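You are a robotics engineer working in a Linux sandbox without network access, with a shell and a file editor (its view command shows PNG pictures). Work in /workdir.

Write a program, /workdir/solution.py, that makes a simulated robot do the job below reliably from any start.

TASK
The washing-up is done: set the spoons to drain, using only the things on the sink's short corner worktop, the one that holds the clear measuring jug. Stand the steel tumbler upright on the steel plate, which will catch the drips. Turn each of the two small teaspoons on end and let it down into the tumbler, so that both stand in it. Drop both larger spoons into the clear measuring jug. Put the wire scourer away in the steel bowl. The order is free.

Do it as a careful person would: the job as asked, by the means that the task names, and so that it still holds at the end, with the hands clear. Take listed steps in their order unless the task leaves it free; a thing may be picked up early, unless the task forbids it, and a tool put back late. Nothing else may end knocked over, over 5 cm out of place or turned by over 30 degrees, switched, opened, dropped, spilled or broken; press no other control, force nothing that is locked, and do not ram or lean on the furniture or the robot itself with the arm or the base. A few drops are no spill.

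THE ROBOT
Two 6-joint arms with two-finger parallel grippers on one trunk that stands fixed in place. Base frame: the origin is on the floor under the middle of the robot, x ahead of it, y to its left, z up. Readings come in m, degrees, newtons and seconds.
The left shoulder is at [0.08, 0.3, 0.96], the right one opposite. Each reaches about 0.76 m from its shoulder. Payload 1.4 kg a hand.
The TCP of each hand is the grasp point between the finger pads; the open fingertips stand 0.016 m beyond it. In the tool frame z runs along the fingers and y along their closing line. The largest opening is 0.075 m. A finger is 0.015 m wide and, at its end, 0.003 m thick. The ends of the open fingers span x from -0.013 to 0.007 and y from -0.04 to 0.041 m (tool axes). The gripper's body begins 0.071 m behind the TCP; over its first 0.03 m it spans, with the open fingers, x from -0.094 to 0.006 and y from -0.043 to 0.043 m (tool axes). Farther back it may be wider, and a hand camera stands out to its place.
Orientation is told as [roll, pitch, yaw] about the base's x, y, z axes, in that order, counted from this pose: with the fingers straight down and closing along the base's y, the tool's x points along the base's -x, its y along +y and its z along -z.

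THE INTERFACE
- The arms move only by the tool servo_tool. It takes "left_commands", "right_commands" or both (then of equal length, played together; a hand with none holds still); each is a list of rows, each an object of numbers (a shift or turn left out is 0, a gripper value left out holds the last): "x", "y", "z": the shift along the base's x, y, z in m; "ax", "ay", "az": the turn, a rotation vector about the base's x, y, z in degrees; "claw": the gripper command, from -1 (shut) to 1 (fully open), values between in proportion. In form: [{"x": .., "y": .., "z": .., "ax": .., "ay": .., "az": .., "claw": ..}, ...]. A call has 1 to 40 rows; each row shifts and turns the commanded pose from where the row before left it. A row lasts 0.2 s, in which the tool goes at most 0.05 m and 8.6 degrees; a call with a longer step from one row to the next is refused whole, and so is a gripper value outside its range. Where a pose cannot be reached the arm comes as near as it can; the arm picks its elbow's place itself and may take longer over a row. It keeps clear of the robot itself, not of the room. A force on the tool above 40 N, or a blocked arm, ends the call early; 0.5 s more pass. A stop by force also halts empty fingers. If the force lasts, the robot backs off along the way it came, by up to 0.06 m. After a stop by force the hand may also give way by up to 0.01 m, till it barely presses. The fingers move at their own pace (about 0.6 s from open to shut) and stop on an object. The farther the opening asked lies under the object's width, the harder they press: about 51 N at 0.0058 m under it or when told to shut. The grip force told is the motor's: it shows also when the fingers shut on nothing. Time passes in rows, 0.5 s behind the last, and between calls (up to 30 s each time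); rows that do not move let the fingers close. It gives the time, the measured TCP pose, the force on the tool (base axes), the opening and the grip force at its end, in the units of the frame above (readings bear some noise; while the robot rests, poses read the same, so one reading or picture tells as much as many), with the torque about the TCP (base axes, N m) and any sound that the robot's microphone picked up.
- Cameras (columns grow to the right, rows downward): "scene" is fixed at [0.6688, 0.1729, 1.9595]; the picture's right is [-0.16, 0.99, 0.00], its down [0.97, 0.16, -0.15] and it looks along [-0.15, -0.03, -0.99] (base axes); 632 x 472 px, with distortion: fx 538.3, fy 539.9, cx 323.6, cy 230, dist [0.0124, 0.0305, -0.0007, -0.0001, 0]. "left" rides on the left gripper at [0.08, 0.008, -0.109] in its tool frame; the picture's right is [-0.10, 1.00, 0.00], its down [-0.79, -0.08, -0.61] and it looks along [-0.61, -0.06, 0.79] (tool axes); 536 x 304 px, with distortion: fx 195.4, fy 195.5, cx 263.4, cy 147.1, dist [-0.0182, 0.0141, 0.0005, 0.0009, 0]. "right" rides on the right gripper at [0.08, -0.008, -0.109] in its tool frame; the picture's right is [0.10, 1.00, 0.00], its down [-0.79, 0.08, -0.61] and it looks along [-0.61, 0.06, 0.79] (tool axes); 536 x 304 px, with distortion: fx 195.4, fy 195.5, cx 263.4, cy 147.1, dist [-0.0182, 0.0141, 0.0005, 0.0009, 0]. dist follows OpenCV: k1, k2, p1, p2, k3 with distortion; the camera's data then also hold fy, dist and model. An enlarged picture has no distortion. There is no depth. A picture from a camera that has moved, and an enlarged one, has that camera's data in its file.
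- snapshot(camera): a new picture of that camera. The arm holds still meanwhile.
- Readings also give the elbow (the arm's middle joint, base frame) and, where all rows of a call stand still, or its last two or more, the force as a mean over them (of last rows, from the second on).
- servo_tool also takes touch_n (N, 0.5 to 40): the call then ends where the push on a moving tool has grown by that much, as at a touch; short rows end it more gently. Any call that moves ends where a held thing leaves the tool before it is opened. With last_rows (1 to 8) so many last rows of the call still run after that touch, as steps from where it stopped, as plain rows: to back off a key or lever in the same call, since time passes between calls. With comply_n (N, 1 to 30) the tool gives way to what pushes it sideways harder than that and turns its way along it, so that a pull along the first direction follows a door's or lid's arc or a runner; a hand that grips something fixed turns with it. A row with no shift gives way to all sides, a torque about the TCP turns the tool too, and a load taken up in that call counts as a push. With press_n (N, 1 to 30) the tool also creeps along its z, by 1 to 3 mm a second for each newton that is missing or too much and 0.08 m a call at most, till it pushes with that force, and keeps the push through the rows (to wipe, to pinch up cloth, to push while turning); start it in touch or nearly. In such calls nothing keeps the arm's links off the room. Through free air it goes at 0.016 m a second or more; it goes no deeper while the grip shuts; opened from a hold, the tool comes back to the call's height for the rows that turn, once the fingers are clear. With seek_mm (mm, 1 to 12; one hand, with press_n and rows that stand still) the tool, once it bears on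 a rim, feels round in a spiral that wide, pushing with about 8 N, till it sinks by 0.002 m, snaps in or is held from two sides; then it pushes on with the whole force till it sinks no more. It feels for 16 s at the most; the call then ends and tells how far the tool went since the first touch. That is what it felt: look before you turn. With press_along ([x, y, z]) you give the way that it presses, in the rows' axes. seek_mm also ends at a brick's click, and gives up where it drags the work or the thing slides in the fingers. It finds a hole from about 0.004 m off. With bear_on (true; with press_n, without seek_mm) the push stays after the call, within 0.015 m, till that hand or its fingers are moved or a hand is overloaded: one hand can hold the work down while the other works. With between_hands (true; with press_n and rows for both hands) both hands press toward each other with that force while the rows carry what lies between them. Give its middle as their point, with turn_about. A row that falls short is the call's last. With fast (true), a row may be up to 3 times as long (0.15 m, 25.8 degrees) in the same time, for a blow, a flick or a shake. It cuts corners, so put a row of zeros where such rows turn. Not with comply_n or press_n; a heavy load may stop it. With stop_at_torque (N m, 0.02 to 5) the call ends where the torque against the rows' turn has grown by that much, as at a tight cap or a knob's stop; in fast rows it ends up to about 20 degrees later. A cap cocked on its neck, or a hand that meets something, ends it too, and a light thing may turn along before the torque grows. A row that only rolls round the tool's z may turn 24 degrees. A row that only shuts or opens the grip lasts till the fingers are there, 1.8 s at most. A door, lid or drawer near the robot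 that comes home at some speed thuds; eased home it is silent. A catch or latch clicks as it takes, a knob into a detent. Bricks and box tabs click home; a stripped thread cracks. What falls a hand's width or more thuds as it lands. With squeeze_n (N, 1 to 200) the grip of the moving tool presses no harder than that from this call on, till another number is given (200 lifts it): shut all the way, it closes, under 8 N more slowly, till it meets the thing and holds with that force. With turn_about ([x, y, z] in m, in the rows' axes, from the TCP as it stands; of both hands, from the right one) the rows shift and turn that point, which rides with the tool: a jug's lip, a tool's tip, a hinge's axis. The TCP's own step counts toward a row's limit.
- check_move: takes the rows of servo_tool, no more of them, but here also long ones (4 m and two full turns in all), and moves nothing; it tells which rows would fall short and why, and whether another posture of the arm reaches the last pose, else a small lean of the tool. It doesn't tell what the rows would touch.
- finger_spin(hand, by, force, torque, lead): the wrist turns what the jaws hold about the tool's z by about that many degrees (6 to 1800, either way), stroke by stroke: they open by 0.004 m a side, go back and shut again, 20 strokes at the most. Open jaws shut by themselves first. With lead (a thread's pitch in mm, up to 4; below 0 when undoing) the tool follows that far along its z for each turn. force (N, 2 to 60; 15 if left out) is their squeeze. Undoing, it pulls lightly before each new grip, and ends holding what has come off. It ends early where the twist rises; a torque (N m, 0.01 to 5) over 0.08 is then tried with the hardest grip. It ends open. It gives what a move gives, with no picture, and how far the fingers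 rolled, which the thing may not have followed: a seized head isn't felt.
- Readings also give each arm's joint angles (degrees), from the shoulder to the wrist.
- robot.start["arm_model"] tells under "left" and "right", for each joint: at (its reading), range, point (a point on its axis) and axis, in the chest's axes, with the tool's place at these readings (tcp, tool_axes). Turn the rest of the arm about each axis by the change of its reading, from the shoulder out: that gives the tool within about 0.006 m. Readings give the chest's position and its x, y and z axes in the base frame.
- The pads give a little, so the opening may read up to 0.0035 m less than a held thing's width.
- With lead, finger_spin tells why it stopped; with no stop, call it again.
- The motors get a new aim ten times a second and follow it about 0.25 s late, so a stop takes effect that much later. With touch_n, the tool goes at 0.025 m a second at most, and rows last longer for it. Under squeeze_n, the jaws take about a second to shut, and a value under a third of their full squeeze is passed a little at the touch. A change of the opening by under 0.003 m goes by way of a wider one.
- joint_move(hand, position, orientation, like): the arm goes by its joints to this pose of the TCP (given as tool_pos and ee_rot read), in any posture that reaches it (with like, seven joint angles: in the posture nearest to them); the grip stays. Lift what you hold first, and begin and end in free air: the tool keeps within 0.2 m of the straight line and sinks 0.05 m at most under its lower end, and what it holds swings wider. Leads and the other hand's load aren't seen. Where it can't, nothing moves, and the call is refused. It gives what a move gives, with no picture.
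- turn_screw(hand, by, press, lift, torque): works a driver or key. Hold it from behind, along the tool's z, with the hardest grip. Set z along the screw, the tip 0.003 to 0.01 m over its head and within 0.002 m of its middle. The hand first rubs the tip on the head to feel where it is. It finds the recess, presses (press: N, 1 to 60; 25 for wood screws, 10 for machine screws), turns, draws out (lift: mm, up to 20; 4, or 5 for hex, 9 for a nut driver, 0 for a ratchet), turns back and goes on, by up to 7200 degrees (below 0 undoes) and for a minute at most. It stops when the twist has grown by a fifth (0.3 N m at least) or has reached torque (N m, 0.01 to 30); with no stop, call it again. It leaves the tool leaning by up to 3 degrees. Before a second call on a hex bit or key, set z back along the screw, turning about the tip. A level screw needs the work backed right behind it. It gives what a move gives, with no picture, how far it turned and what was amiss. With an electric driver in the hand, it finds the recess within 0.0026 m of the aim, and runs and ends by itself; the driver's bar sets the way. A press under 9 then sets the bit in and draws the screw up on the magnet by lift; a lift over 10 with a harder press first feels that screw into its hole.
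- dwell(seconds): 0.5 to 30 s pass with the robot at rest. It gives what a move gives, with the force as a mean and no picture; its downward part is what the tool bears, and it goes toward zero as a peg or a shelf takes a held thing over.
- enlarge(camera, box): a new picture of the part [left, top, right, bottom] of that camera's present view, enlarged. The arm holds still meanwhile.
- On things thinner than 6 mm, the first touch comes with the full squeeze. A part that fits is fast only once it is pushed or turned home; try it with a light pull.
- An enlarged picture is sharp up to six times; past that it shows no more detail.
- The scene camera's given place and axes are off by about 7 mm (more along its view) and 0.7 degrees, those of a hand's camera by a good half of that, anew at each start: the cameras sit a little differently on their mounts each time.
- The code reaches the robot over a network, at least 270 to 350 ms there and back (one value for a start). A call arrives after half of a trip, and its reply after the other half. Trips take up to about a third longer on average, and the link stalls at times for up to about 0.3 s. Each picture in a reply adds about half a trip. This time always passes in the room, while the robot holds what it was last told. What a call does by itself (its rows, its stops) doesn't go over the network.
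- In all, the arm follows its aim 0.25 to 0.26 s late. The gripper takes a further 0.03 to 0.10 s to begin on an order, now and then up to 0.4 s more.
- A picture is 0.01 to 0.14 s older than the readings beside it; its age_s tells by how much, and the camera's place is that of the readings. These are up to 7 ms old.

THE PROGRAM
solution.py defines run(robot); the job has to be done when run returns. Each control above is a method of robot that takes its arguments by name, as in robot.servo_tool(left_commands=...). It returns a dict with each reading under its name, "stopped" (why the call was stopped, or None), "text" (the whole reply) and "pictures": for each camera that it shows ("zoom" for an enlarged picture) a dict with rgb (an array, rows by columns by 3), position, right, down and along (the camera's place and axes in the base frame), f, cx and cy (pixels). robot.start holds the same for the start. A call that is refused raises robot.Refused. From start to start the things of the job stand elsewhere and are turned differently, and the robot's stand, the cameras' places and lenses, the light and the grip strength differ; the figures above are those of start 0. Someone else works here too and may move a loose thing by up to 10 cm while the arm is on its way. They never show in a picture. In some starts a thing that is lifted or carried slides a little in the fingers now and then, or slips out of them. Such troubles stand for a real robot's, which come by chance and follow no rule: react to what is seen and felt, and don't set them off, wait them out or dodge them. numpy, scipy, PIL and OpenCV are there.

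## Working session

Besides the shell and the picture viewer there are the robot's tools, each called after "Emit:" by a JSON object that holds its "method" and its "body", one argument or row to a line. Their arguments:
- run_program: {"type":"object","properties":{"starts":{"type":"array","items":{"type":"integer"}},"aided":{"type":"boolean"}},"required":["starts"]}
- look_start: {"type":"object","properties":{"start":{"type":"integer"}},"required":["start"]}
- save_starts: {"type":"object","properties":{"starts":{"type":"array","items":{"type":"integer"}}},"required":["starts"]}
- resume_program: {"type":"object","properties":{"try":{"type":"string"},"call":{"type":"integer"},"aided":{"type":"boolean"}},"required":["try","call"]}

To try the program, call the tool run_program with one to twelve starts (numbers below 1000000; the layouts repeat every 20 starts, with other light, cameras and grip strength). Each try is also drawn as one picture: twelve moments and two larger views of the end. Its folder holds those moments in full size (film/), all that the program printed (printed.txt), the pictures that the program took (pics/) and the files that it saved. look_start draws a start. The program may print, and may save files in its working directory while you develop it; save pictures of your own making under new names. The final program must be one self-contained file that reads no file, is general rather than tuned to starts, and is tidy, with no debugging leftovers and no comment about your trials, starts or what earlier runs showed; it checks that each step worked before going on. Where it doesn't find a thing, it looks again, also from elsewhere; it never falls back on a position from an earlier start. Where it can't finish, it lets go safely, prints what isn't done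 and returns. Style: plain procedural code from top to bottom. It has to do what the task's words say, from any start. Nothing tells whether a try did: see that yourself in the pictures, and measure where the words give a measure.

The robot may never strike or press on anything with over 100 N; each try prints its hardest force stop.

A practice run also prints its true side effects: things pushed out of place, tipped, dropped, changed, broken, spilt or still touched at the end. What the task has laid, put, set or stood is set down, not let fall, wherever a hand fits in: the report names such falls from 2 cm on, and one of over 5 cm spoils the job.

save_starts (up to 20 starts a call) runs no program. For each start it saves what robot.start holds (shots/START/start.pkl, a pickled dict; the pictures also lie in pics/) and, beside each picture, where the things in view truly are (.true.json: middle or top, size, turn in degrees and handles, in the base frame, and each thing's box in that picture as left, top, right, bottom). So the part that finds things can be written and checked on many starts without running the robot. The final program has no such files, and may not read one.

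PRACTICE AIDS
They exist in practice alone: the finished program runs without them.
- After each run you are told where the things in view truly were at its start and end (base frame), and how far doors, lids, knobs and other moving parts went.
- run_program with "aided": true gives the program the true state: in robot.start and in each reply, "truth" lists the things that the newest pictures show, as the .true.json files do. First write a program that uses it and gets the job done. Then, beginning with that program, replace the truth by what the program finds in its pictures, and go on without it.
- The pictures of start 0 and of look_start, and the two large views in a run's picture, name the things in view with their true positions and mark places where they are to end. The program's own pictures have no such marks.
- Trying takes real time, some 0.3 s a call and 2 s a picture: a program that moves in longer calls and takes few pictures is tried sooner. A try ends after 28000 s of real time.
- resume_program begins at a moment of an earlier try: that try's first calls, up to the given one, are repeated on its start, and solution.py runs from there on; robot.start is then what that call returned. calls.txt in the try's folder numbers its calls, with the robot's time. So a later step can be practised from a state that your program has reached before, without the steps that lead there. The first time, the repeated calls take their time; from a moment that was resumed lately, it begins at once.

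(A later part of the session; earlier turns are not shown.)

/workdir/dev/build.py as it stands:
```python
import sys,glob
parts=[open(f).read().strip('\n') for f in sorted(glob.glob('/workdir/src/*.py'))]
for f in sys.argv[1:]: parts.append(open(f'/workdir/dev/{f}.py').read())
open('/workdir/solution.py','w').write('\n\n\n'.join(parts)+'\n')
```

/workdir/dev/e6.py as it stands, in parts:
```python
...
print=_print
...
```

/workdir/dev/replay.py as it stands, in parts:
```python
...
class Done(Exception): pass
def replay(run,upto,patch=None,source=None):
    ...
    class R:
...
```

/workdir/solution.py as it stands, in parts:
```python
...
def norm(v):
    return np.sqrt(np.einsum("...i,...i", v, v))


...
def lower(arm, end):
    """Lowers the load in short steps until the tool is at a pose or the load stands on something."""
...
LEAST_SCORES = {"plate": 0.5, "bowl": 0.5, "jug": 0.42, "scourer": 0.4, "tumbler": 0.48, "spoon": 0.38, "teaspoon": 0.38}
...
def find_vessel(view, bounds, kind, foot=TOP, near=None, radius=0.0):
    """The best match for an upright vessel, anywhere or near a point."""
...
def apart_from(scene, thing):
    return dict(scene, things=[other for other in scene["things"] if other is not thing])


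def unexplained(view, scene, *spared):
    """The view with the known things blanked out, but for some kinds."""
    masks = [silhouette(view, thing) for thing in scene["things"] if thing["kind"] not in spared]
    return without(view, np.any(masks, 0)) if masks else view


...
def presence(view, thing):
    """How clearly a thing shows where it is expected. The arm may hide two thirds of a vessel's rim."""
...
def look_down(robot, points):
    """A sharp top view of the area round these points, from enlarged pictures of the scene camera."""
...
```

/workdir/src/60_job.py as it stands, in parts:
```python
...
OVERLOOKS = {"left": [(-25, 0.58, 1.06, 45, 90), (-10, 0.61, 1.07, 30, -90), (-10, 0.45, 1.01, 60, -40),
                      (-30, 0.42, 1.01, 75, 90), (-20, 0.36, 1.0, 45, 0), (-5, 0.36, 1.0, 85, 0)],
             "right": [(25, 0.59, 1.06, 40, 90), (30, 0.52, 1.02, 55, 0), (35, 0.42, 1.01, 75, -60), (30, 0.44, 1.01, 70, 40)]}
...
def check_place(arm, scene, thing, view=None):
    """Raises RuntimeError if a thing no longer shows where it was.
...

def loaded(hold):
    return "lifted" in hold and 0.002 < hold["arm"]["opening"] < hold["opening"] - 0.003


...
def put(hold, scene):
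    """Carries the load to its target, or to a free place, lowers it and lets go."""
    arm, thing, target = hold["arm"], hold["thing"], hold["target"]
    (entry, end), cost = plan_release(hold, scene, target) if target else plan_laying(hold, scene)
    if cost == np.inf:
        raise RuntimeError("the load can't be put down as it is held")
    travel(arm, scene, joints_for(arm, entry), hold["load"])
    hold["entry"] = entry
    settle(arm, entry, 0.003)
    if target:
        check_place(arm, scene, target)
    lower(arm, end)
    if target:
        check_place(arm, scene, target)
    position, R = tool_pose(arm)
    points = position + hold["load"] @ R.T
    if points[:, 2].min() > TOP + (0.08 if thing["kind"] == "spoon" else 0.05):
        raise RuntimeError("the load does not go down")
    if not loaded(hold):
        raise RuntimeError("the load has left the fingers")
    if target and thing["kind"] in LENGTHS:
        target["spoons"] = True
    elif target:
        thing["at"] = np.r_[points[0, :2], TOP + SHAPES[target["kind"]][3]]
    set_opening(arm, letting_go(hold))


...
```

```bash
cd /workdir; cat dev/replay.py; ls runs; ls runs/* | tail -30; cat dev/t_plan.py
```

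```text
"""replay(run, upto, source=None): runs the run's own program on its logged replies, up to a call; returns (globals, traceback frames)."""
import sys,pickle,io,types
class Done(Exception): pass
def replay(run,upto,patch=None,source=None):
    L=pickle.load(open(run+'/log.pkl','rb'))
    src=source or open(run+'/solution.py').read().split('import pickle,traceback')[0]
    G={};exec(src,G)
    class R:
        start=L[0][2];n=0
        class Refused(Exception): pass
        def __getattr__(s,name):
            def call(**kw):
                R.n+=1
                if R.n>=upto: raise Done()
                assert L[R.n][0]==name,(R.n,name,L[R.n][0])
                return L[R.n][2]
            return call
    if patch: patch(G,R)
    try: G['run'](R())
    except Done:
        tb=sys.exc_info()[2];F={}
        while tb: F[tb.tb_frame.f_code.co_name]=tb.tb_frame.f_locals;tb=tb.tb_next
        return G,F
    return G,{}
002_start13
003_start0
004_start0
005_start20
005_start23
005_start27
005_start33
006_start40
007_start41
007_start42
008_start1
009_start0
009_start2
009_start3
009_start4
009_start5
009_start6
009_start7
009_start8
010_start10
010_start11
010_start12
010_start13
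010_start14
010_start15
010_start16
010_start17
010_start18
010_start19
010_start9
011_start10
011_start14
011_start18
011_start19
011_start2
011_start9
012_start10
013_start13
013_start15
013_start17
013_start18
013_start5
013_start9

runs/013_start18:
calls.txt
film
film.png
log.pkl
out.txt
pics
printed.txt
solution.py

runs/013_start5:
calls.txt
film
film.png
log.pkl
out.txt
pics
printed.txt
solution.py

runs/013_start9:
calls.txt
film
film.png
log.pkl
out.txt
pics
printed.txt
solution.py
import sys,pickle,glob,json,time,types; sys.path.insert(0,'dev')
for f in sorted(glob.glob('src/*.py')): exec(open(f).read())
np.set_printoptions(precision=3,suppress=True,linewidth=160)
def from_truth(tr):
    th=[]
    for u in tr:
        k=u['name'].split()[-1]
        if 'centre' in u and (k in SHAPES or k in LENGTHS):
            p=np.array(u['centre'][:2])-(0.0155*level(u['yaw']*DEG)[:2] if k=='jug' else 0)
            th.append(dict(kind=k,at=np.r_[p,TOP],yaw=u['yaw']*DEG,score=1))
    return th
def load(s):
    d=pickle.load(open(f'shots/{s}/start.pkl','rb'));robot=types.SimpleNamespace(start=d)
    b=find_bounds(join_views(d['pictures']['scene'],[]))
    b['wall']=(round((b['wall'][0]+.6*b['wall'][1]+(0.02 if s==14 else -0.008))/0.05)*0.05,0)
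    return robot,dict(bounds=b,failed=[],things=from_truth(json.load(open(f'shots/{s}/pics/000_scene.true.json'))['things']))
def describe(h,scene):
    if h is None: return 'NONE'
    t=h['thing'];s=f"{t['kind'][:3]} {h['arm']['side'][0]} c{h['cost']:.1f}/{h['total']:.1f} b{h['pitch']/DEG:.0f}"
    if t['kind'] in LENGTHS: s+=f" e{h['end']} l{norm(lower_end(h))*100:.0f} g{np.arcsin(sideways(h))/DEG:.0f}"
    if h['target'] is None: return s+' RELAY'
    P,c=plan_release(h,apart_from(scene,t),h['target']);tg=h['target'];p,R=zip(*P)
    e=p[-1]+R[-1]@lower_end(h)-tg['at'];hd=reach_heading(h['arm'],tg['at']);s+=f" o{e@level(hd)*1e3:.0f},{e@level(hd+np.pi/2)*1e3:.0f} L{(-np.arcsin(R[-1][2,2])-h['pitch'])/DEG:.0f}"
    fall=(p[-1]+h['load']@R[-1].T)[:,2].min()-tg['at'][2]-SHAPES[tg['kind']][3]
    return s+f" p{-np.arcsin(R[-1][2,2])/DEG:.0f} f{fall*1000:.0f}"
import os;LEAN=float(os.environ.get('LEAN',0))*DEG
if __name__=='__main__':
  for s in map(int,sys.argv[1:]) if len(sys.argv)>1 else range(20):
    robot,scene=load(s);arms=[make_arm(robot,'left'),make_arm(robot,'right')];t0=time.time();o=[]
    for a in arms: a['errors'][3]=2*DEG
    get=lambda k:[t for t in scene['things'] if t['kind']==k]
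    for kind,tk in (('scourer','bowl'),('tumbler','plate'),('spoon','jug'),('teaspoon','tumbler')):
        for t in get(kind):
            tg=get(tk)[0];h=plan_step(arms if kind=='scourer' else arms[:1],scene,t,tg);o.append(describe(h,scene))
            if kind=='tumbler':
                P,c=plan_release(h,apart_from(scene,t),tg);p,R=zip(*P);t['at']=p[-1]+R[-1]@lower_end(h);o[-1]+=f" s{norm(t['at']-tg['at'])*1000:.0f}"
            else:
                scene=apart_from(scene,t);tg['spoons']=kind in LENGTHS
                if tg['spoons']: tg['standing']=standing_spoon(kind,tg,reach_heading(arms[0],tg['at'])+LEAN,0. if kind=='spoon' else 0.6)
    print(s,' | '.join(o),'%.0fs'%(time.time()-t0),flush=True)
```

```bash
cd /workdir; cat > dev/t_moved.py <<'EOF'
import sys; sys.path.insert(0,'dev')
import numpy as np
from replay import replay
def patch(G,R):
    old=G['check_place'];oldlook=G['look_down'];last={}
    def look(robot,p):
        last['v']=oldlook(robot,p);return last['v']
    G['look_down']=look
    def check(arm,scene,thing,view=None):
        import inspect
        caller=inspect.stack()[1].function
        try: old(arm,scene,thing,view)
        finally:
            if caller=='put':
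                out=[]
                for off in (0,0.03,0.08):
                    t=dict(thing,at=thing['at']+off*G['level'](R.n*1.0))
                    v=G['unexplained'](last['v'],G['apart_from'](scene,thing),'plate')
                    f=G['find_vessel'](v,scene['bounds'],t['kind'],t['at'][2],t['at'],0.12)
                    out.append(f"d{G['norm'](f['at']-thing['at'])*1e3:3.0f} s{f['score']:.2f} p{G['presence'](v,f):.2f}/{G['presence'](v,t):.2f}")
                print(R.n,thing['kind'][:3],' | '.join(out),flush=True)
    G['check_place']=check
    G['print']=lambda *a:None
for run in sys.argv[1:]:
    print(run);replay(run,10**6,patch)
EOF
export OMP_NUM_THREADS=1 OPENBLAS_NUM_THREADS=1
(timeout 560 python3 dev/t_moved.py runs/013_start17 runs/013_start18 runs/013_start9 > /tmp/m1.txt 2>&1 &  timeout 560 python3 dev/t_moved.py runs/013_start5 runs/013_start13 runs/013_start15 > /tmp/m2.txt 2>&1; wait); cat /tmp/m1.txt /tmp/m2.txt
```

```text
runs/013_start17
66 bow d  0 s0.68 p0.89/0.90 | d  0 s0.68 p0.89/0.24 | d  0 s0.68 p0.89/0.18
73 bow d  0 s0.67 p0.91/0.91 | d  0 s0.67 p0.91/0.22 | d  0 s0.67 p0.91/0.34
105 pla d  0 s0.73 p0.92/0.92 | d  0 s0.73 p0.92/0.22 | d  0 s0.73 p0.92/0.23
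110 pla d  0 s0.76 p0.92/0.92 | d  0 s0.76 p0.92/0.22 | d  0 s0.76 p0.92/0.18
154 jug d  0 s0.63 p0.80/0.79 | d  0 s0.63 p0.80/0.28 | d  0 s0.63 p0.80/0.24
166 jug d  0 s0.64 p0.84/0.84 | d  0 s0.64 p0.84/0.19 | d  0 s0.64 p0.84/0.20
196 tum d  0 s0.64 p0.89/0.90 | d  0 s0.64 p0.89/0.11 | d  0 s0.64 p0.89/0.33
205 tum d  0 s0.56 p0.90/0.57 | d  0 s0.56 p0.90/0.29 | d  0 s0.56 p0.90/0.12
254 jug d  0 s0.65 p0.79/0.79 | d  0 s0.65 p0.79/0.22 | d  0 s0.65 p0.79/0.18
269 jug d  0 s0.64 p0.84/0.83 | d  0 s0.64 p0.84/0.24 | d  0 s0.64 p0.84/0.17
327 tum d  0 s0.58 p0.89/0.89 | d  0 s0.58 p0.89/0.03 | d  0 s0.58 p0.89/0.14
339 tum d  6 s0.43 p0.80/0.15 | d  6 s0.43 p0.80/0.11 | d  6 s0.43 p0.80/0.03
372 tum d  0 s0.70 p0.86/0.87 | d  0 s0.70 p0.86/0.12 | d  0 s0.70 p0.86/0.35
385 tum d  6 s0.57 p0.82/0.03 | d  6 s0.57 p0.82/0.19 | d  6 s0.57 p0.82/0.25
416 tum d  0 s0.71 p0.90/0.90 | d  0 s0.71 p0.90/0.12 | d  0 s0.71 p0.90/0.29
429 tum d  5 s0.53 p0.86/0.10 | d  5 s0.53 p0.86/0.04 | d  5 s0.53 p0.86/0.35
463 tum d  0 s0.68 p0.87/0.86 | d  0 s0.68 p0.87/0.16 | d  0 s0.68 p0.87/0.13
474 tum d  7 s0.40 p0.57/0.36 | d  7 s0.40 p0.57/0.30 | d164 s0.57 p0.76/0.19
runs/013_start18
67 bow d  0 s0.70 p0.91/0.91 | d  0 s0.70 p0.91/0.21 | d  0 s0.70 p0.91/0.21
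74 bow d  0 s0.74 p0.92/0.92 | d  0 s0.74 p0.92/0.22 | d  0 s0.74 p0.92/0.13
108 pla d  1 s0.79 p0.93/0.93 | d  1 s0.79 p0.93/0.21 | d  1 s0.79 p0.93/0.20
113 pla d  0 s0.85 p0.93/0.93 | d  0 s0.85 p0.93/0.27 | d  0 s0.85 p0.93/0.18
141 jug d  1 s0.72 p0.76/0.81 | d  1 s0.72 p0.76/0.29 | d  1 s0.72 p0.76/0.27
154 jug d  1 s0.70 p0.76/0.81 | d  1 s0.70 p0.76/0.21 | d  1 s0.70 p0.76/0.23
181 tum d  0 s0.81 p0.94/0.94 | d  0 s0.81 p0.94/0.10 | d  0 s0.81 p0.94/0.09
191 tum d  0 s0.68 p0.93/0.92 | d  0 s0.68 p0.93/0.06 | d  0 s0.68 p0.93/0.15
219 tum d  0 s0.71 p0.93/0.92 | d  0 s0.71 p0.93/0.07 | d  0 s0.71 p0.93/0.09
230 tum d  1 s0.49 p0.83/0.75 | d  1 s0.49 p0.83/0.16 | d  1 s0.49 p0.83/0.23
286 jug d  0 s0.68 p0.76/0.77 | d  0 s0.68 p0.76/0.25 | d  0 s0.68 p0.76/0.24
298 jug d  1 s0.69 p0.77/0.75 | d  1 s0.69 p0.77/0.22 | d  1 s0.69 p0.77/0.19
runs/013_start9
60 pla d  0 s0.77 p0.92/0.92 | d  0 s0.77 p0.92/0.22 | d  0 s0.77 p0.92/0.15
65 pla d  0 s0.77 p0.92/0.92 | d  0 s0.77 p0.92/0.20 | d  0 s0.77 p0.92/0.21
97 jug d  0 s0.66 p0.71/0.72 | d  0 s0.66 p0.71/0.24 | d  0 s0.66 p0.71/0.12
110 jug d  0 s0.65 p0.71/0.72 | d  0 s0.65 p0.71/0.21 | d  0 s0.65 p0.71/0.20
146 tum d  0 s0.78 p0.89/0.86 | d  0 s0.78 p0.89/0.03 | d  0 s0.78 p0.89/0.07
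156 tum d 36 s0.34 p0.49/0.73 | d 36 s0.34 p0.49/0.22 | d 36 s0.34 p0.49/0.15
187 tum d  0 s0.65 p0.84/0.85 | d  0 s0.65 p0.84/0.20 | d  0 s0.65 p0.84/0.14
198 tum d 38 s0.40 p0.61/0.73 | d 38 s0.40 p0.61/0.25 | d 38 s0.40 p0.61/0.14
runs/013_start5
52 pla d  0 s0.69 p0.91/0.91 | d  0 s0.69 p0.91/0.23 | d  0 s0.69 p0.91/0.25
57 pla d  0 s0.78 p0.91/0.91 | d  0 s0.78 p0.91/0.20 | d  0 s0.78 p0.91/0.24
85 jug d  0 s0.49 p0.75/0.76 | d  0 s0.49 p0.75/0.21 | d  0 s0.49 p0.75/0.18
97 jug d  1 s0.55 p0.74/0.76 | d  1 s0.55 p0.74/0.26 | d  1 s0.55 p0.74/0.29
124 jug d  1 s0.58 p0.85/0.83 | d  1 s0.58 p0.85/0.15 | d  1 s0.58 p0.86/0.14
139 jug d  0 s0.63 p0.76/0.78 | d  0 s0.63 p0.76/0.17 | d  0 s0.63 p0.76/0.25
165 tum d  0 s0.40 p0.74/0.74 | d  0 s0.40 p0.74/0.02 | d  0 s0.40 p0.74/0.18
175 tum d103 s0.41 p0.74/0.35 | d 65 s0.31 p0.51/0.18 | d 42 s0.29 p0.51/0.19
220 bow d  1 s0.65 p0.91/0.91 | d  1 s0.65 p0.91/0.17 | d  1 s0.65 p0.91/0.19
227 bow d  0 s0.61 p0.91/0.91 | d  0 s0.61 p0.91/0.19 | d  0 s0.61 p0.91/0.23
254 tum d  0 s0.49 p0.83/0.83 | d  0 s0.49 p0.83/0.34 | d  0 s0.49 p0.83/0.03
265 tum d116 s0.45 p0.67/0.19 | d 65 s0.34 p0.52/0.38 | d 65 s0.34 p0.52/0.21
326 tum d  2 s0.40 p0.80/0.80 | d  2 s0.40 p0.80/0.11 | d  2 s0.40 p0.80/0.05
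338 tum d 55 s0.35 p0.55/0.32 | d 55 s0.35 p0.55/0.19 | d  1 s0.34 p0.58/0.09
runs/013_start13
53 bow d  1 s0.46 p0.86/0.90 | d  1 s0.46 p0.86/0.24 | d  1 s0.46 p0.86/0.17
60 bow d  0 s0.52 p0.89/0.89 | d  0 s0.52 p0.89/0.24 | d  0 s0.52 p0.89/0.19
107 pla d  0 s0.68 p0.91/0.91 | d  0 s0.68 p0.91/0.24 | d  0 s0.68 p0.91/0.15
112 pla d  0 s0.70 p0.91/0.91 | d  0 s0.70 p0.91/0.18 | d  0 s0.70 p0.91/0.15
139 jug d  1 s0.57 p0.75/0.72 | d  1 s0.57 p0.75/0.32 | d  1 s0.57 p0.75/0.12
151 jug d  1 s0.59 p0.75/0.76 | d  1 s0.59 p0.75/0.23 | d  1 s0.59 p0.75/0.18
178 jug d  1 s0.53 p0.74/0.72 | d  1 s0.53 p0.74/0.19 | d  1 s0.53 p0.74/0.21
192 jug d  1 s0.60 p0.79/0.79 | d  1 s0.60 p0.79/0.30 | d  1 s0.60 p0.79/0.15
220 tum d  0 s0.42 p0.88/0.86 | d  0 s0.42 p0.88/0.05 | d  0 s0.42 p0.88/0.17
229 tum d115 s0.45 p0.68/0.53 | d115 s0.45 p0.68/0.38 | d115 s0.45 p0.68/0.12
256 tum d  1 s0.42 p0.85/0.84 | d  1 s0.42 p0.85/0.18 | d  1 s0.42 p0.85/0.10
267 tum d113 s0.38 p0.71/0.41 | d113 s0.38 p0.71/0.16 | d113 s0.38 p0.71/0.05
runs/013_start15
51 bow d  1 s0.47 p0.91/0.92 | d  1 s0.47 p0.91/0.21 | d  1 s0.47 p0.91/0.26
58 bow d  0 s0.54 p0.91/0.91 | d  0 s0.54 p0.91/0.18 | d  0 s0.54 p0.91/0.27
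93 pla d  0 s0.71 p0.92/0.92 | d  0 s0.71 p0.92/0.25 | d  0 s0.71 p0.92/0.18
98 pla d  0 s0.72 p0.92/0.92 | d  0 s0.72 p0.92/0.23 | d  0 s0.72 p0.92/0.16
130 jug d  0 s0.62 p0.81/0.82 | d  0 s0.62 p0.81/0.24 | d  0 s0.62 p0.81/0.20
143 jug d  0 s0.63 p0.82/0.83 | d  0 s0.63 p0.82/0.20 | d  0 s0.63 p0.82/0.22
174 tum d  3 s0.47 p0.83/0.84 | d  3 s0.47 p0.83/0.50 | d  3 s0.47 p0.83/0.11
184 tum d 40 s0.29 p0.46/0.63 | d 40 s0.29 p0.46/0.19 | d 40 s0.29 p0.46/0.03
215 tum d  0 s0.55 p0.87/0.84 | d  0 s0.55 p0.87/0.05 | d  0 s0.55 p0.87/0.12
227 tum d  1 s0.40 p0.58/0.55 | d  1 s0.40 p0.58/0.14 | d  1 s0.40 p0.58/0.43
257 jug d  2 s0.57 p0.79/0.82 | d  2 s0.57 p0.79/0.24 | d  2 s0.57 p0.79/0.21
272 jug d  1 s0.59 p0.83/0.83 | d  1 s0.59 p0.83/0.19 | d  1 s0.59 p0.83/0.32
```

```bash
cd /workdir; python3 - <<'EOF'
p='src/60_job.py';s=open(p).read()
s=s.replace('''def loaded(hold):''','''def check_not_moved(arm, scene, vessel):
    """Raises RuntimeError if a vessel, which the hand may well hide, shows clearly at another place."""
    view = unexplained(look_down(arm["robot"], vessel["at"]), apart_from(scene, vessel), "plate")
    found = find_vessel(view, scene["bounds"], vessel["kind"], vessel["at"][2], vessel["at"], 0.12)
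    if (found["score"] > LEAST_SCORES[vessel["kind"]] and norm(found["at"] - vessel["at"]) > 0.015
            and presence(view, vessel) < 0.4):
        raise RuntimeError(f"the {vessel['kind']} has been moved")


def loaded(hold):''',1)
s=s.replace('''    lower(arm, end)
    if target:
        check_place(arm, scene, target)
''','''    lower(arm, end)
    if target:
        check_not_moved(arm, scene, target)
''',1)
s=s.replace('(-5, 0.36, 1.0, 85, 0)','(-5, 0.36, 1.0, 78, 0)')
open(p,'w').write(s)
EOF
python3 dev/build.py wrap e6; python3 -c "
import ast;ast.parse(open('solution.py').read())"; grep -n "check_not_moved\|1.0, 78" solution.py
```

```text
1184:                      (-30, 0.42, 1.01, 75, 90), (-20, 0.36, 1.0, 45, 0), (-5, 0.36, 1.0, 78, 0)],
1294:def check_not_moved(arm, scene, vessel):
1343:        check_not_moved(arm, scene, target)
```

Emit:
{"method": "run_program", "body": {
  "starts": [100,101,102,103,104,105,106,107,108,109]
}}

```text
start 100: the program ran to its end; ended at 652 s after 347 calls; force stops 0; side effects: none; picture: runs/014_start100/film.png
truly, at the start (base frame, m): steel tumbler middle [0.545, 0.384, 0.866], turned -83.0 degrees; steel dinner plate middle [0.734, 0.397, 0.83], turned -172.0 degrees; teaspoon middle [0.445, 0.408, 0.827], turned 94.0 degrees; tumbler top [0.545, 0.384, 0.824], turned -83.0 degrees; teaspoon middle [0.449, 0.261, 0.827], turned -177.0 degrees; spoon middle [0.45, 0.198, 0.829], turned -8.0 degrees; measuring jug middle [0.691, 0.126, 0.892], turned 176.0 degrees; spoon middle [0.407, 0.055, 0.829], turned 173.0 degrees; steel scourer middle [0.36, -0.06, 0.837], turned -156.0 degrees; used steel bowl middle [0.694, -0.066, 0.845], turned 65.0 degrees; sink unit cupboard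 door middle [0.374, 0.218, 0.47], turned to 0.0 degrees (shut 0.0, open 94.0)
truly, at the end (base frame, m): steel tumbler middle [0.74, 0.4, 0.87], turned -85.0 degrees; steel dinner plate middle [0.734, 0.397, 0.83], turned -172.0 degrees; teaspoon middle [0.751, 0.398, 0.89], turned 175.0 degrees; tumbler top [0.74, 0.4, 0.828], turned -85.0 degrees; teaspoon middle [0.755, 0.403, 0.891], turned -180.0 degrees; spoon middle [0.715, 0.121, 0.902], turned -3.0 degrees; measuring jug middle [0.692, 0.126, 0.892], turned 177.0 degrees; spoon middle [0.71, 0.125, 0.906], turned 153.0 degrees; steel scourer middle [0.703, -0.063, 0.841], turned -175.0 degrees; used steel bowl middle [0.694, -0.066, 0.845], turned 65.0 degrees
truly, parts that move: sink unit cupboard door turns from 0 (shut) to 94 (open) degrees: 0 at the start, 0 to 0 on the way, 0 at the end; tap spout turns from 0 (shut) to 60 (open) degrees: 0 at the start, 0 to 0 on the way, 0 at the end; tap lever turns from 0 (shut) to 40 (open) degrees: 0 at the start, 0 to 0 on the way, 0 at the end
take: the fingers did not close on the spoon as meant
The job is done.

start 101: the program ran to its end; ended at 512 s after 262 calls; force stops 0; side effects: none; picture: runs/014_start101/film.png
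truly, at the start (base frame, m): steel tumbler middle [0.459, 0.498, 0.866], turned 44.0 degrees; steel dinner plate middle [0.74, 0.415, 0.83], turned 8.0 degrees; teaspoon middle [0.339, 0.461, 0.827], turned 130.0 degrees; tumbler top [0.459, 0.498, 0.824], turned 44.0 degrees; teaspoon middle [0.386, 0.357, 0.827], turned -8.0 degrees; spoon middle [0.411, 0.258, 0.829], turned -2.0 degrees; measuring jug middle [0.63, 0.173, 0.892], turned -175.0 degrees; spoon middle [0.387, 0.154, 0.829], turned 171.0 degrees; steel scourer middle [0.39, -0.011, 0.837], turned -66.0 degrees; used steel bowl middle [0.569, 0.0, 0.845], turned 102.0 degrees; tap spout middle [0.747, -0.36, 1.092], turned to 0.0 degrees (shut 0.0, open 60.0); plug middle [0.819, -0.263, 0.836], turned -90.0 degrees; tap lever middle [0.825, -0.42, 0.892], turned to 0.0 degrees (shut 0.0, open 40.0)
truly, at the end (base frame, m): steel tumbler middle [0.736, 0.414, 0.87], turned -10.0 degrees; steel dinner plate middle [0.74, 0.415, 0.83], turned 8.0 degrees; teaspoon middle [0.747, 0.418, 0.892], turned -173.0 degrees; tumbler top [0.736, 0.414, 0.828], turned -10.0 degrees; teaspoon middle [0.756, 0.418, 0.894], turned 18.0 degrees; spoon middle [0.656, 0.182, 0.904], turned -23.0 degrees; measuring jug middle [0.63, 0.173, 0.892], turned -175.0 degrees; spoon middle [0.648, 0.171, 0.906], turned 165.0 degrees; steel scourer middle [0.577, -0.006, 0.841], turned -53.0 degrees; used steel bowl middle [0.569, 0.0, 0.845], turned 102.0 degrees
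truly, parts that move: tap spout turns from 0 (shut) to 60 (open) degrees: 0 at the start, 0 to 0 on the way, 0 at the end; tap lever turns from 0 (shut) to 40 (open) degrees: 0 at the start, 0 to 0 on the way, 0 at the end
The job is done.

start 102: the program ran to its end; ended at 551 s after 312 calls; force stops 0; side effects: none; picture: runs/014_start102/film.png
truly, at the start (base frame, m): steel tumbler middle [0.431, 0.386, 0.866], turned 33.0 degrees; steel dinner plate middle [0.65, 0.346, 0.83], turned 94.0 degrees; teaspoon middle [0.416, 0.306, 0.827], turned -2.0 degrees; tumbler top [0.431, 0.386, 0.824], turned 33.0 degrees; teaspoon middle [0.452, 0.243, 0.827], turned 7.0 degrees; spoon middle [0.478, 0.18, 0.829], turned 0.0 degrees; measuring jug middle [0.79, 0.102, 0.892], turned 86.0 degrees; spoon middle [0.458, 0.017, 0.829], turned -99.0 degrees; steel scourer middle [0.369, -0.032, 0.837], turned 94.0 degrees; used steel bowl middle [0.586, -0.008, 0.845], turned -178.0 degrees; sink unit cupboard door middle [0.374, 0.218, 0.47], turned to 0.0 degrees (shut 0.0, open 94.0)
truly, at the end (base frame, m): steel tumbler middle [0.652, 0.347, 0.87], turned 24.0 degrees; steel dinner plate middle [0.65, 0.346, 0.83], turned 94.0 degrees; teaspoon middle [0.67, 0.35, 0.895], turned -7.0 degrees; teaspoon middle [0.66, 0.342, 0.89], turned -8.0 degrees; spoon middle [0.793, 0.084, 0.904], turned -25.0 degrees; measuring jug middle [0.79, 0.102, 0.892], turned 86.0 degrees; spoon middle [0.75, 0.086, 0.915], turned 155.0 degrees; steel scourer middle [0.596, -0.015, 0.844], turned 111.0 degrees; used steel bowl middle [0.586, -0.008, 0.845], turned -178.0 degrees
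truly, parts that move: sink unit cupboard door turns from 0 (shut) to 94 (open) degrees: 0 at the start, 0 to 0 on the way, 0 at the end
take: the scourer no longer shows where it was
The job is done.

start 103: the program ran to its end; ended at 526 s after 263 calls; force stops 0; side effects: none; picture: runs/014_start103/film.png
truly, at the start (base frame, m): steel tumbler middle [0.415, 0.553, 0.866], turned -120.0 degrees; steel dinner plate middle [0.783, 0.495, 0.83], turned -146.0 degrees; teaspoon middle [0.468, 0.394, 0.827], turned 166.0 degrees; tumbler top [0.415, 0.553, 0.824], turned -120.0 degrees; teaspoon middle [0.45, 0.33, 0.827], turned 0.0 degrees; spoon middle [0.435, 0.273, 0.829], turned 179.0 degrees; measuring jug middle [0.773, 0.188, 0.892], turned 67.0 degrees; spoon middle [0.392, 0.176, 0.829], turned 158.0 degrees; steel scourer middle [0.415, 0.027, 0.837], turned 45.0 degrees; used steel bowl middle [0.589, 0.036, 0.845], turned -171.0 degrees; sink unit cupboard door middle [0.374, 0.318, 0.47], turned to 0.0 degrees (shut 0.0, open 94.0); tap spout middle [0.797, -0.31, 1.092], turned to 0.0 degrees (shut 0.0, open 60.0)
truly, at the end (base frame, m): steel tumbler middle [0.747, 0.485, 0.87], turned -178.0 degrees; steel dinner plate middle [0.783, 0.495, 0.83], turned -146.0 degrees; teaspoon middle [0.76, 0.49, 0.893], turned -167.0 degrees; tumbler top [0.747, 0.485, 0.828], turned -178.0 degrees; teaspoon middle [0.768, 0.49, 0.893], turned 16.0 degrees; spoon middle [0.787, 0.173, 0.908], turned 172.0 degrees; measuring jug middle [0.773, 0.188, 0.892], turned 67.0 degrees; spoon middle [0.775, 0.178, 0.904], turned 178.0 degrees; steel scourer middle [0.598, 0.031, 0.841], turned 56.0 degrees; used steel bowl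 middle [0.589, 0.036, 0.845], turned -171.0 degrees
truly, parts that move: sink unit cupboard door turns from 0 (shut) to 94 (open) degrees: 0 at the start, 0 to 0 on the way, 0 at the end; tap spout turns from 0 (shut) to 60 (open) degrees: 0 at the start, 0 to 0 on the way, 0 at the end
The job is done.

start 104: the program ran to its end; ended at 615 s after 285 calls; force stops 0; side effects: none; picture: runs/014_start104/film.png
truly, at the start (base frame, m): steel tumbler middle [0.447, 0.447, 0.866], turned -175.0 degrees; steel dinner plate middle [0.78, 0.361, 0.83], turned -145.0 degrees; teaspoon middle [0.546, 0.384, 0.827], turned -96.0 degrees; tumbler top [0.447, 0.447, 0.824], turned -175.0 degrees; teaspoon middle [0.412, 0.306, 0.827], turned -158.0 degrees; spoon middle [0.49, 0.213, 0.829], turned 171.0 degrees; measuring jug middle [0.753, 0.135, 0.892], turned 6.0 degrees; spoon middle [0.471, 0.085, 0.829], turned 161.0 degrees; steel scourer middle [0.362, -0.064, 0.837], turned -40.0 degrees; used steel bowl middle [0.696, -0.063, 0.845], turned 172.0 degrees; sink unit cupboard door middle [0.374, 0.218, 0.47], turned to 0.0 degrees (shut 0.0, open 94.0)
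truly, at the end (base frame, m): steel tumbler middle [0.773, 0.362, 0.87], turned 140.0 degrees; steel dinner plate middle [0.78, 0.361, 0.83], turned -145.0 degrees; teaspoon middle [0.793, 0.362, 0.895], turned -33.0 degrees; tumbler top [0.773, 0.362, 0.828], turned 140.0 degrees; teaspoon middle [0.786, 0.366, 0.89], turned -170.0 degrees; spoon middle [0.758, 0.131, 0.908], turned 165.0 degrees; measuring jug middle [0.753, 0.135, 0.892], turned 6.0 degrees; spoon middle [0.747, 0.132, 0.905], turned 162.0 degrees; steel scourer middle [0.715, -0.055, 0.848], turned -56.0 degrees; used steel bowl middle [0.696, -0.063, 0.845], turned 172.0 degrees
truly, parts that move: sink unit cupboard door turns from 0 (shut) to 94 (open) degrees: 0 at the start, 0 to 0 on the way, 0 at the end; tap spout turns from 0 (shut) to 60 (open) degrees: 0 at the start, 0 to 0 on the way, 0 at the end; tap lever turns from 0 (shut) to 40 (open) degrees: 0 at the start, 0 to 0 on the way, 0 at the end
The job is done.

start 105: the program ran to its end; ended at 685 s after 327 calls; force stops 0; side effects: none; picture: runs/014_start105/film.png
truly, at the start (base frame, m): steel tumbler middle [0.419, 0.483, 0.866], turned -106.0 degrees; steel dinner plate middle [0.608, 0.414, 0.83], turned 13.0 degrees; teaspoon middle [0.326, 0.418, 0.827], turned 72.0 degrees; tumbler top [0.419, 0.483, 0.824], turned -106.0 degrees; teaspoon middle [0.373, 0.288, 0.827], turned -5.0 degrees; spoon middle [0.47, 0.175, 0.829], turned -164.0 degrees; measuring jug middle [0.748, 0.197, 0.892], turned 12.0 degrees; spoon middle [0.368, 0.087, 0.829], turned 3.0 degrees; steel scourer middle [0.497, -0.048, 0.837], turned 75.0 degrees; used steel bowl middle [0.663, -0.017, 0.845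], turned 35.0 degrees; tap spout middle [0.747, -0.36, 1.092], turned to 0.0 degrees (shut 0.0, open 60.0); tap lever middle [0.825, -0.42, 0.892], turned to 0.0 degrees (shut 0.0, open 40.0)
truly, at the end (base frame, m): steel tumbler middle [0.61, 0.413, 0.87], turned -117.0 degrees; steel dinner plate middle [0.608, 0.414, 0.83], turned 13.0 degrees; teaspoon middle [0.625, 0.417, 0.893], turned -172.0 degrees; tumbler top [0.61, 0.413, 0.828], turned -117.0 degrees; teaspoon middle [0.633, 0.414, 0.893], turned 8.0 degrees; spoon middle [0.756, 0.19, 0.909], turned 168.0 degrees; measuring jug middle [0.748, 0.197, 0.892], turned 12.0 degrees; spoon middle [0.739, 0.193, 0.905], turned 20.0 degrees; steel scourer middle [0.67, -0.01, 0.841], turned 74.0 degrees; used steel bowl middle [0.663, -0.016, 0.845], turned 36.0 degrees
truly, parts that move: tap spout turns from 0 (shut) to 60 (open) degrees: 0 at the start, 0 to 0 on the way, 0 at the end; tap lever turns from 0 (shut) to 40 (open) degrees: 0 at the start, 0 to 0 on the way, 0 at the end
take: the tumbler no longer shows where it was
take: there is no free way
take: there is no free way
take: there is no free way
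take: there is no free way
The job is done.

start 106: the program ran to its end; ended at 722 s after 348 calls; force stops 0; side effects: none; picture: runs/014_start106/film.png
truly, at the start (base frame, m): steel tumbler middle [0.508, 0.461, 0.866], turned 15.0 degrees; steel dinner plate middle [0.783, 0.393, 0.83], turned 91.0 degrees; teaspoon middle [0.404, 0.411, 0.827], turned 86.0 degrees; tumbler top [0.508, 0.461, 0.824], turned 15.0 degrees; teaspoon middle [0.491, 0.304, 0.827], turned 61.0 degrees; spoon middle [0.478, 0.18, 0.829], turned 0.0 degrees; measuring jug middle [0.705, 0.14, 0.892], turned 0.0 degrees; spoon middle [0.432, 0.066, 0.829], turned 5.0 degrees; steel scourer middle [0.365, -0.119, 0.837], turned -23.0 degrees; used steel bowl middle [0.712, -0.063, 0.845], turned 20.0 degrees; sink unit cupboard door middle [0.374, 0.218, 0.47], turned to 0.0 degrees (shut 0.0, open 94.0)
truly, at the end (base frame, m): steel tumbler middle [0.755, 0.386, 0.87], turned -68.0 degrees; steel dinner plate middle [0.783, 0.393, 0.83], turned 91.0 degrees; teaspoon middle [0.772, 0.387, 0.892], turned -173.0 degrees; tumbler top [0.755, 0.386, 0.828], turned -68.0 degrees; teaspoon middle [0.762, 0.393, 0.89], turned 17.0 degrees; spoon middle [0.696, 0.123, 0.909], turned 13.0 degrees; measuring jug middle [0.704, 0.14, 0.892], turned 0.0 degrees; spoon middle [0.693, 0.138, 0.905], turned -12.0 degrees; steel scourer middle [0.724, -0.057, 0.845], turned -36.0 degrees; used steel bowl middle [0.711, -0.063, 0.845], turned 20.0 degrees
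truly, parts that move: sink unit cupboard door turns from 0 (shut) to 94 (open) degrees: 0 at the start, 0 to 0 on the way, 0 at the end; tap spout turns from 0 (shut) to 60 (open) degrees: 0 at the start, 0 to 0 on the way, 0 at the end
take: the spoon no longer shows where it was
take: the teaspoon no longer shows where it was
take: the scourer no longer shows where it was
The job is done.

start 107: the program ran to its end; ended at 565 s after 292 calls; force stops 0; side effects: none; picture: runs/014_start107/film.png
truly, at the start (base frame, m): steel tumbler middle [0.346, 0.47, 0.866], turned 42.0 degrees; steel dinner plate middle [0.626, 0.425, 0.83], turned -2.0 degrees; teaspoon middle [0.346, 0.373, 0.827], turned -4.0 degrees; tumbler top [0.346, 0.47, 0.824], turned 42.0 degrees; teaspoon middle [0.4, 0.28, 0.827], turned 0.0 degrees; spoon middle [0.428, 0.23, 0.829], turned 0.0 degrees; measuring jug middle [0.797, 0.186, 0.892], turned 16.0 degrees; spoon middle [0.352, 0.119, 0.829], turned 36.0 degrees; steel scourer middle [0.397, -0.01, 0.837], turned 5.0 degrees; used steel bowl middle [0.629, 0.0, 0.845], turned -104.0 degrees; tap spout middle [0.747, -0.36, 1.092], turned to 0.0 degrees (shut 0.0, open 60.0)
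truly, at the end (base frame, m): steel tumbler middle [0.626, 0.427, 0.87], turned 24.0 degrees; steel dinner plate middle [0.626, 0.425, 0.83], turned -2.0 degrees; teaspoon middle [0.645, 0.434, 0.894], turned 5.0 degrees; tumbler top [0.626, 0.427, 0.828], turned 24.0 degrees; teaspoon middle [0.633, 0.429, 0.891], turned 13.0 degrees; spoon middle [0.787, 0.181, 0.904], turned -6.0 degrees; measuring jug middle [0.797, 0.186, 0.892], turned 16.0 degrees; spoon middle [0.77, 0.173, 0.9], turned 175.0 degrees; steel scourer middle [0.645, -0.009, 0.847], turned 19.0 degrees; used steel bowl middle [0.629, 0.0, 0.845], turned -104.0 degrees
truly, parts that move: tap spout turns from 0 (shut) to 60 (open) degrees: 0 at the start, 0 to 0 on the way, 0 at the end
take: the scourer no longer shows where it was
The job is done.

start 108: the program ran to its end; ended at 784 s after 391 calls; force stops 0; side effects: none; picture: runs/014_start108/film.png
truly, at the start (base frame, m): steel tumbler middle [0.363, 0.417, 0.866], turned 83.0 degrees; steel dinner plate middle [0.803, 0.389, 0.83], turned -40.0 degrees; teaspoon middle [0.503, 0.349, 0.827], turned 47.0 degrees; tumbler top [0.363, 0.417, 0.824], turned 83.0 degrees; teaspoon middle [0.45, 0.23, 0.827], turned 0.0 degrees; spoon middle [0.478, 0.18, 0.829], turned 0.0 degrees; measuring jug middle [0.705, 0.14, 0.892], turned 0.0 degrees; spoon middle [0.395, 0.071, 0.829], turned 169.0 degrees; steel scourer middle [0.389, -0.092, 0.837], turned -170.0 degrees; used steel bowl middle [0.709, -0.004, 0.845], turned -175.0 degrees; sink unit cupboard door middle [0.374, 0.218, 0.47], turned to 0.0 degrees (shut 0.0, open 94.0)
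truly, at the end (base frame, m): steel tumbler middle [0.768, 0.381, 0.87], turned 40.0 degrees; steel dinner plate middle [0.803, 0.389, 0.83], turned -40.0 degrees; teaspoon middle [0.786, 0.387, 0.896], turned -1.0 degrees; tumbler top [0.768, 0.381, 0.828], turned 40.0 degrees; teaspoon middle [0.777, 0.377, 0.89], turned -4.0 degrees; spoon middle [0.701, 0.151, 0.907], turned -35.0 degrees; measuring jug middle [0.705, 0.14, 0.892], turned 0.0 degrees; spoon middle [0.703, 0.13, 0.906], turned 162.0 degrees; steel scourer middle [0.717, -0.003, 0.841], turned 179.0 degrees; used steel bowl middle [0.709, -0.006, 0.845], turned -176.0 degrees
truly, parts that move: sink unit cupboard door turns from 0 (shut) to 94 (open) degrees: 0 at the start, 0 to 0 on the way, 0 at the end; tap spout turns from 0 (shut) to 60 (open) degrees: 0 at the start, 0 to 0 on the way, 0 at the end
put: the left arm stopped: stopped in row 1 (left hand): the held thing left the tool; the commanded pose is now the measured one
take: the fingers did not close on the spoon as meant
take: the scourer no longer shows where it was
The job is done.

start 109: the program ran to its end; ended at 567 s after 292 calls; force stops 0; side effects: none; picture: runs/014_start109/film.png
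truly, at the start (base frame, m): steel tumbler middle [0.543, 0.43, 0.866], turned -169.0 degrees; steel dinner plate middle [0.773, 0.435, 0.83], turned 134.0 degrees; teaspoon middle [0.5, 0.36, 0.827], turned 0.0 degrees; teaspoon middle [0.527, 0.295, 0.827], turned -165.0 degrees; spoon middle [0.528, 0.23, 0.829], turned 0.0 degrees; measuring jug middle [0.749, 0.207, 0.892], turned 177.0 degrees; spoon middle [0.484, 0.148, 0.829], turned -12.0 degrees; steel scourer middle [0.431, -0.034, 0.837], turned 152.0 degrees; used steel bowl middle [0.705, 0.007, 0.845], turned 83.0 degrees; sink unit cupboard door middle [0.424, 0.268, 0.47], turned to 0.0 degrees (shut 0.0, open 94.0)
truly, at the end (base frame, m): steel tumbler middle [0.774, 0.434, 0.87], turned -174.0 degrees; steel dinner plate middle [0.773, 0.435, 0.83], turned 134.0 degrees; teaspoon middle [0.794, 0.439, 0.894], turned 12.0 degrees; teaspoon middle [0.784, 0.436, 0.891], turned -168.0 degrees; spoon middle [0.785, 0.228, 0.907], turned -22.0 degrees; measuring jug middle [0.75, 0.207, 0.892], turned 176.0 degrees; spoon middle [0.774, 0.21, 0.903], turned -18.0 degrees; steel scourer middle [0.719, 0.0, 0.846], turned 171.0 degrees; used steel bowl middle [0.705, 0.007, 0.845], turned 82.0 degrees
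truly, parts that move: sink unit cupboard door turns from 0 (shut) to 94 (open) degrees: 0 at the start, 0 to 0 on the way, 0 at the end; tap spout turns from 0 (shut) to 60 (open) degrees: 0 at the start, 0 to 0 on the way, 0 at the end
The job is done.
```

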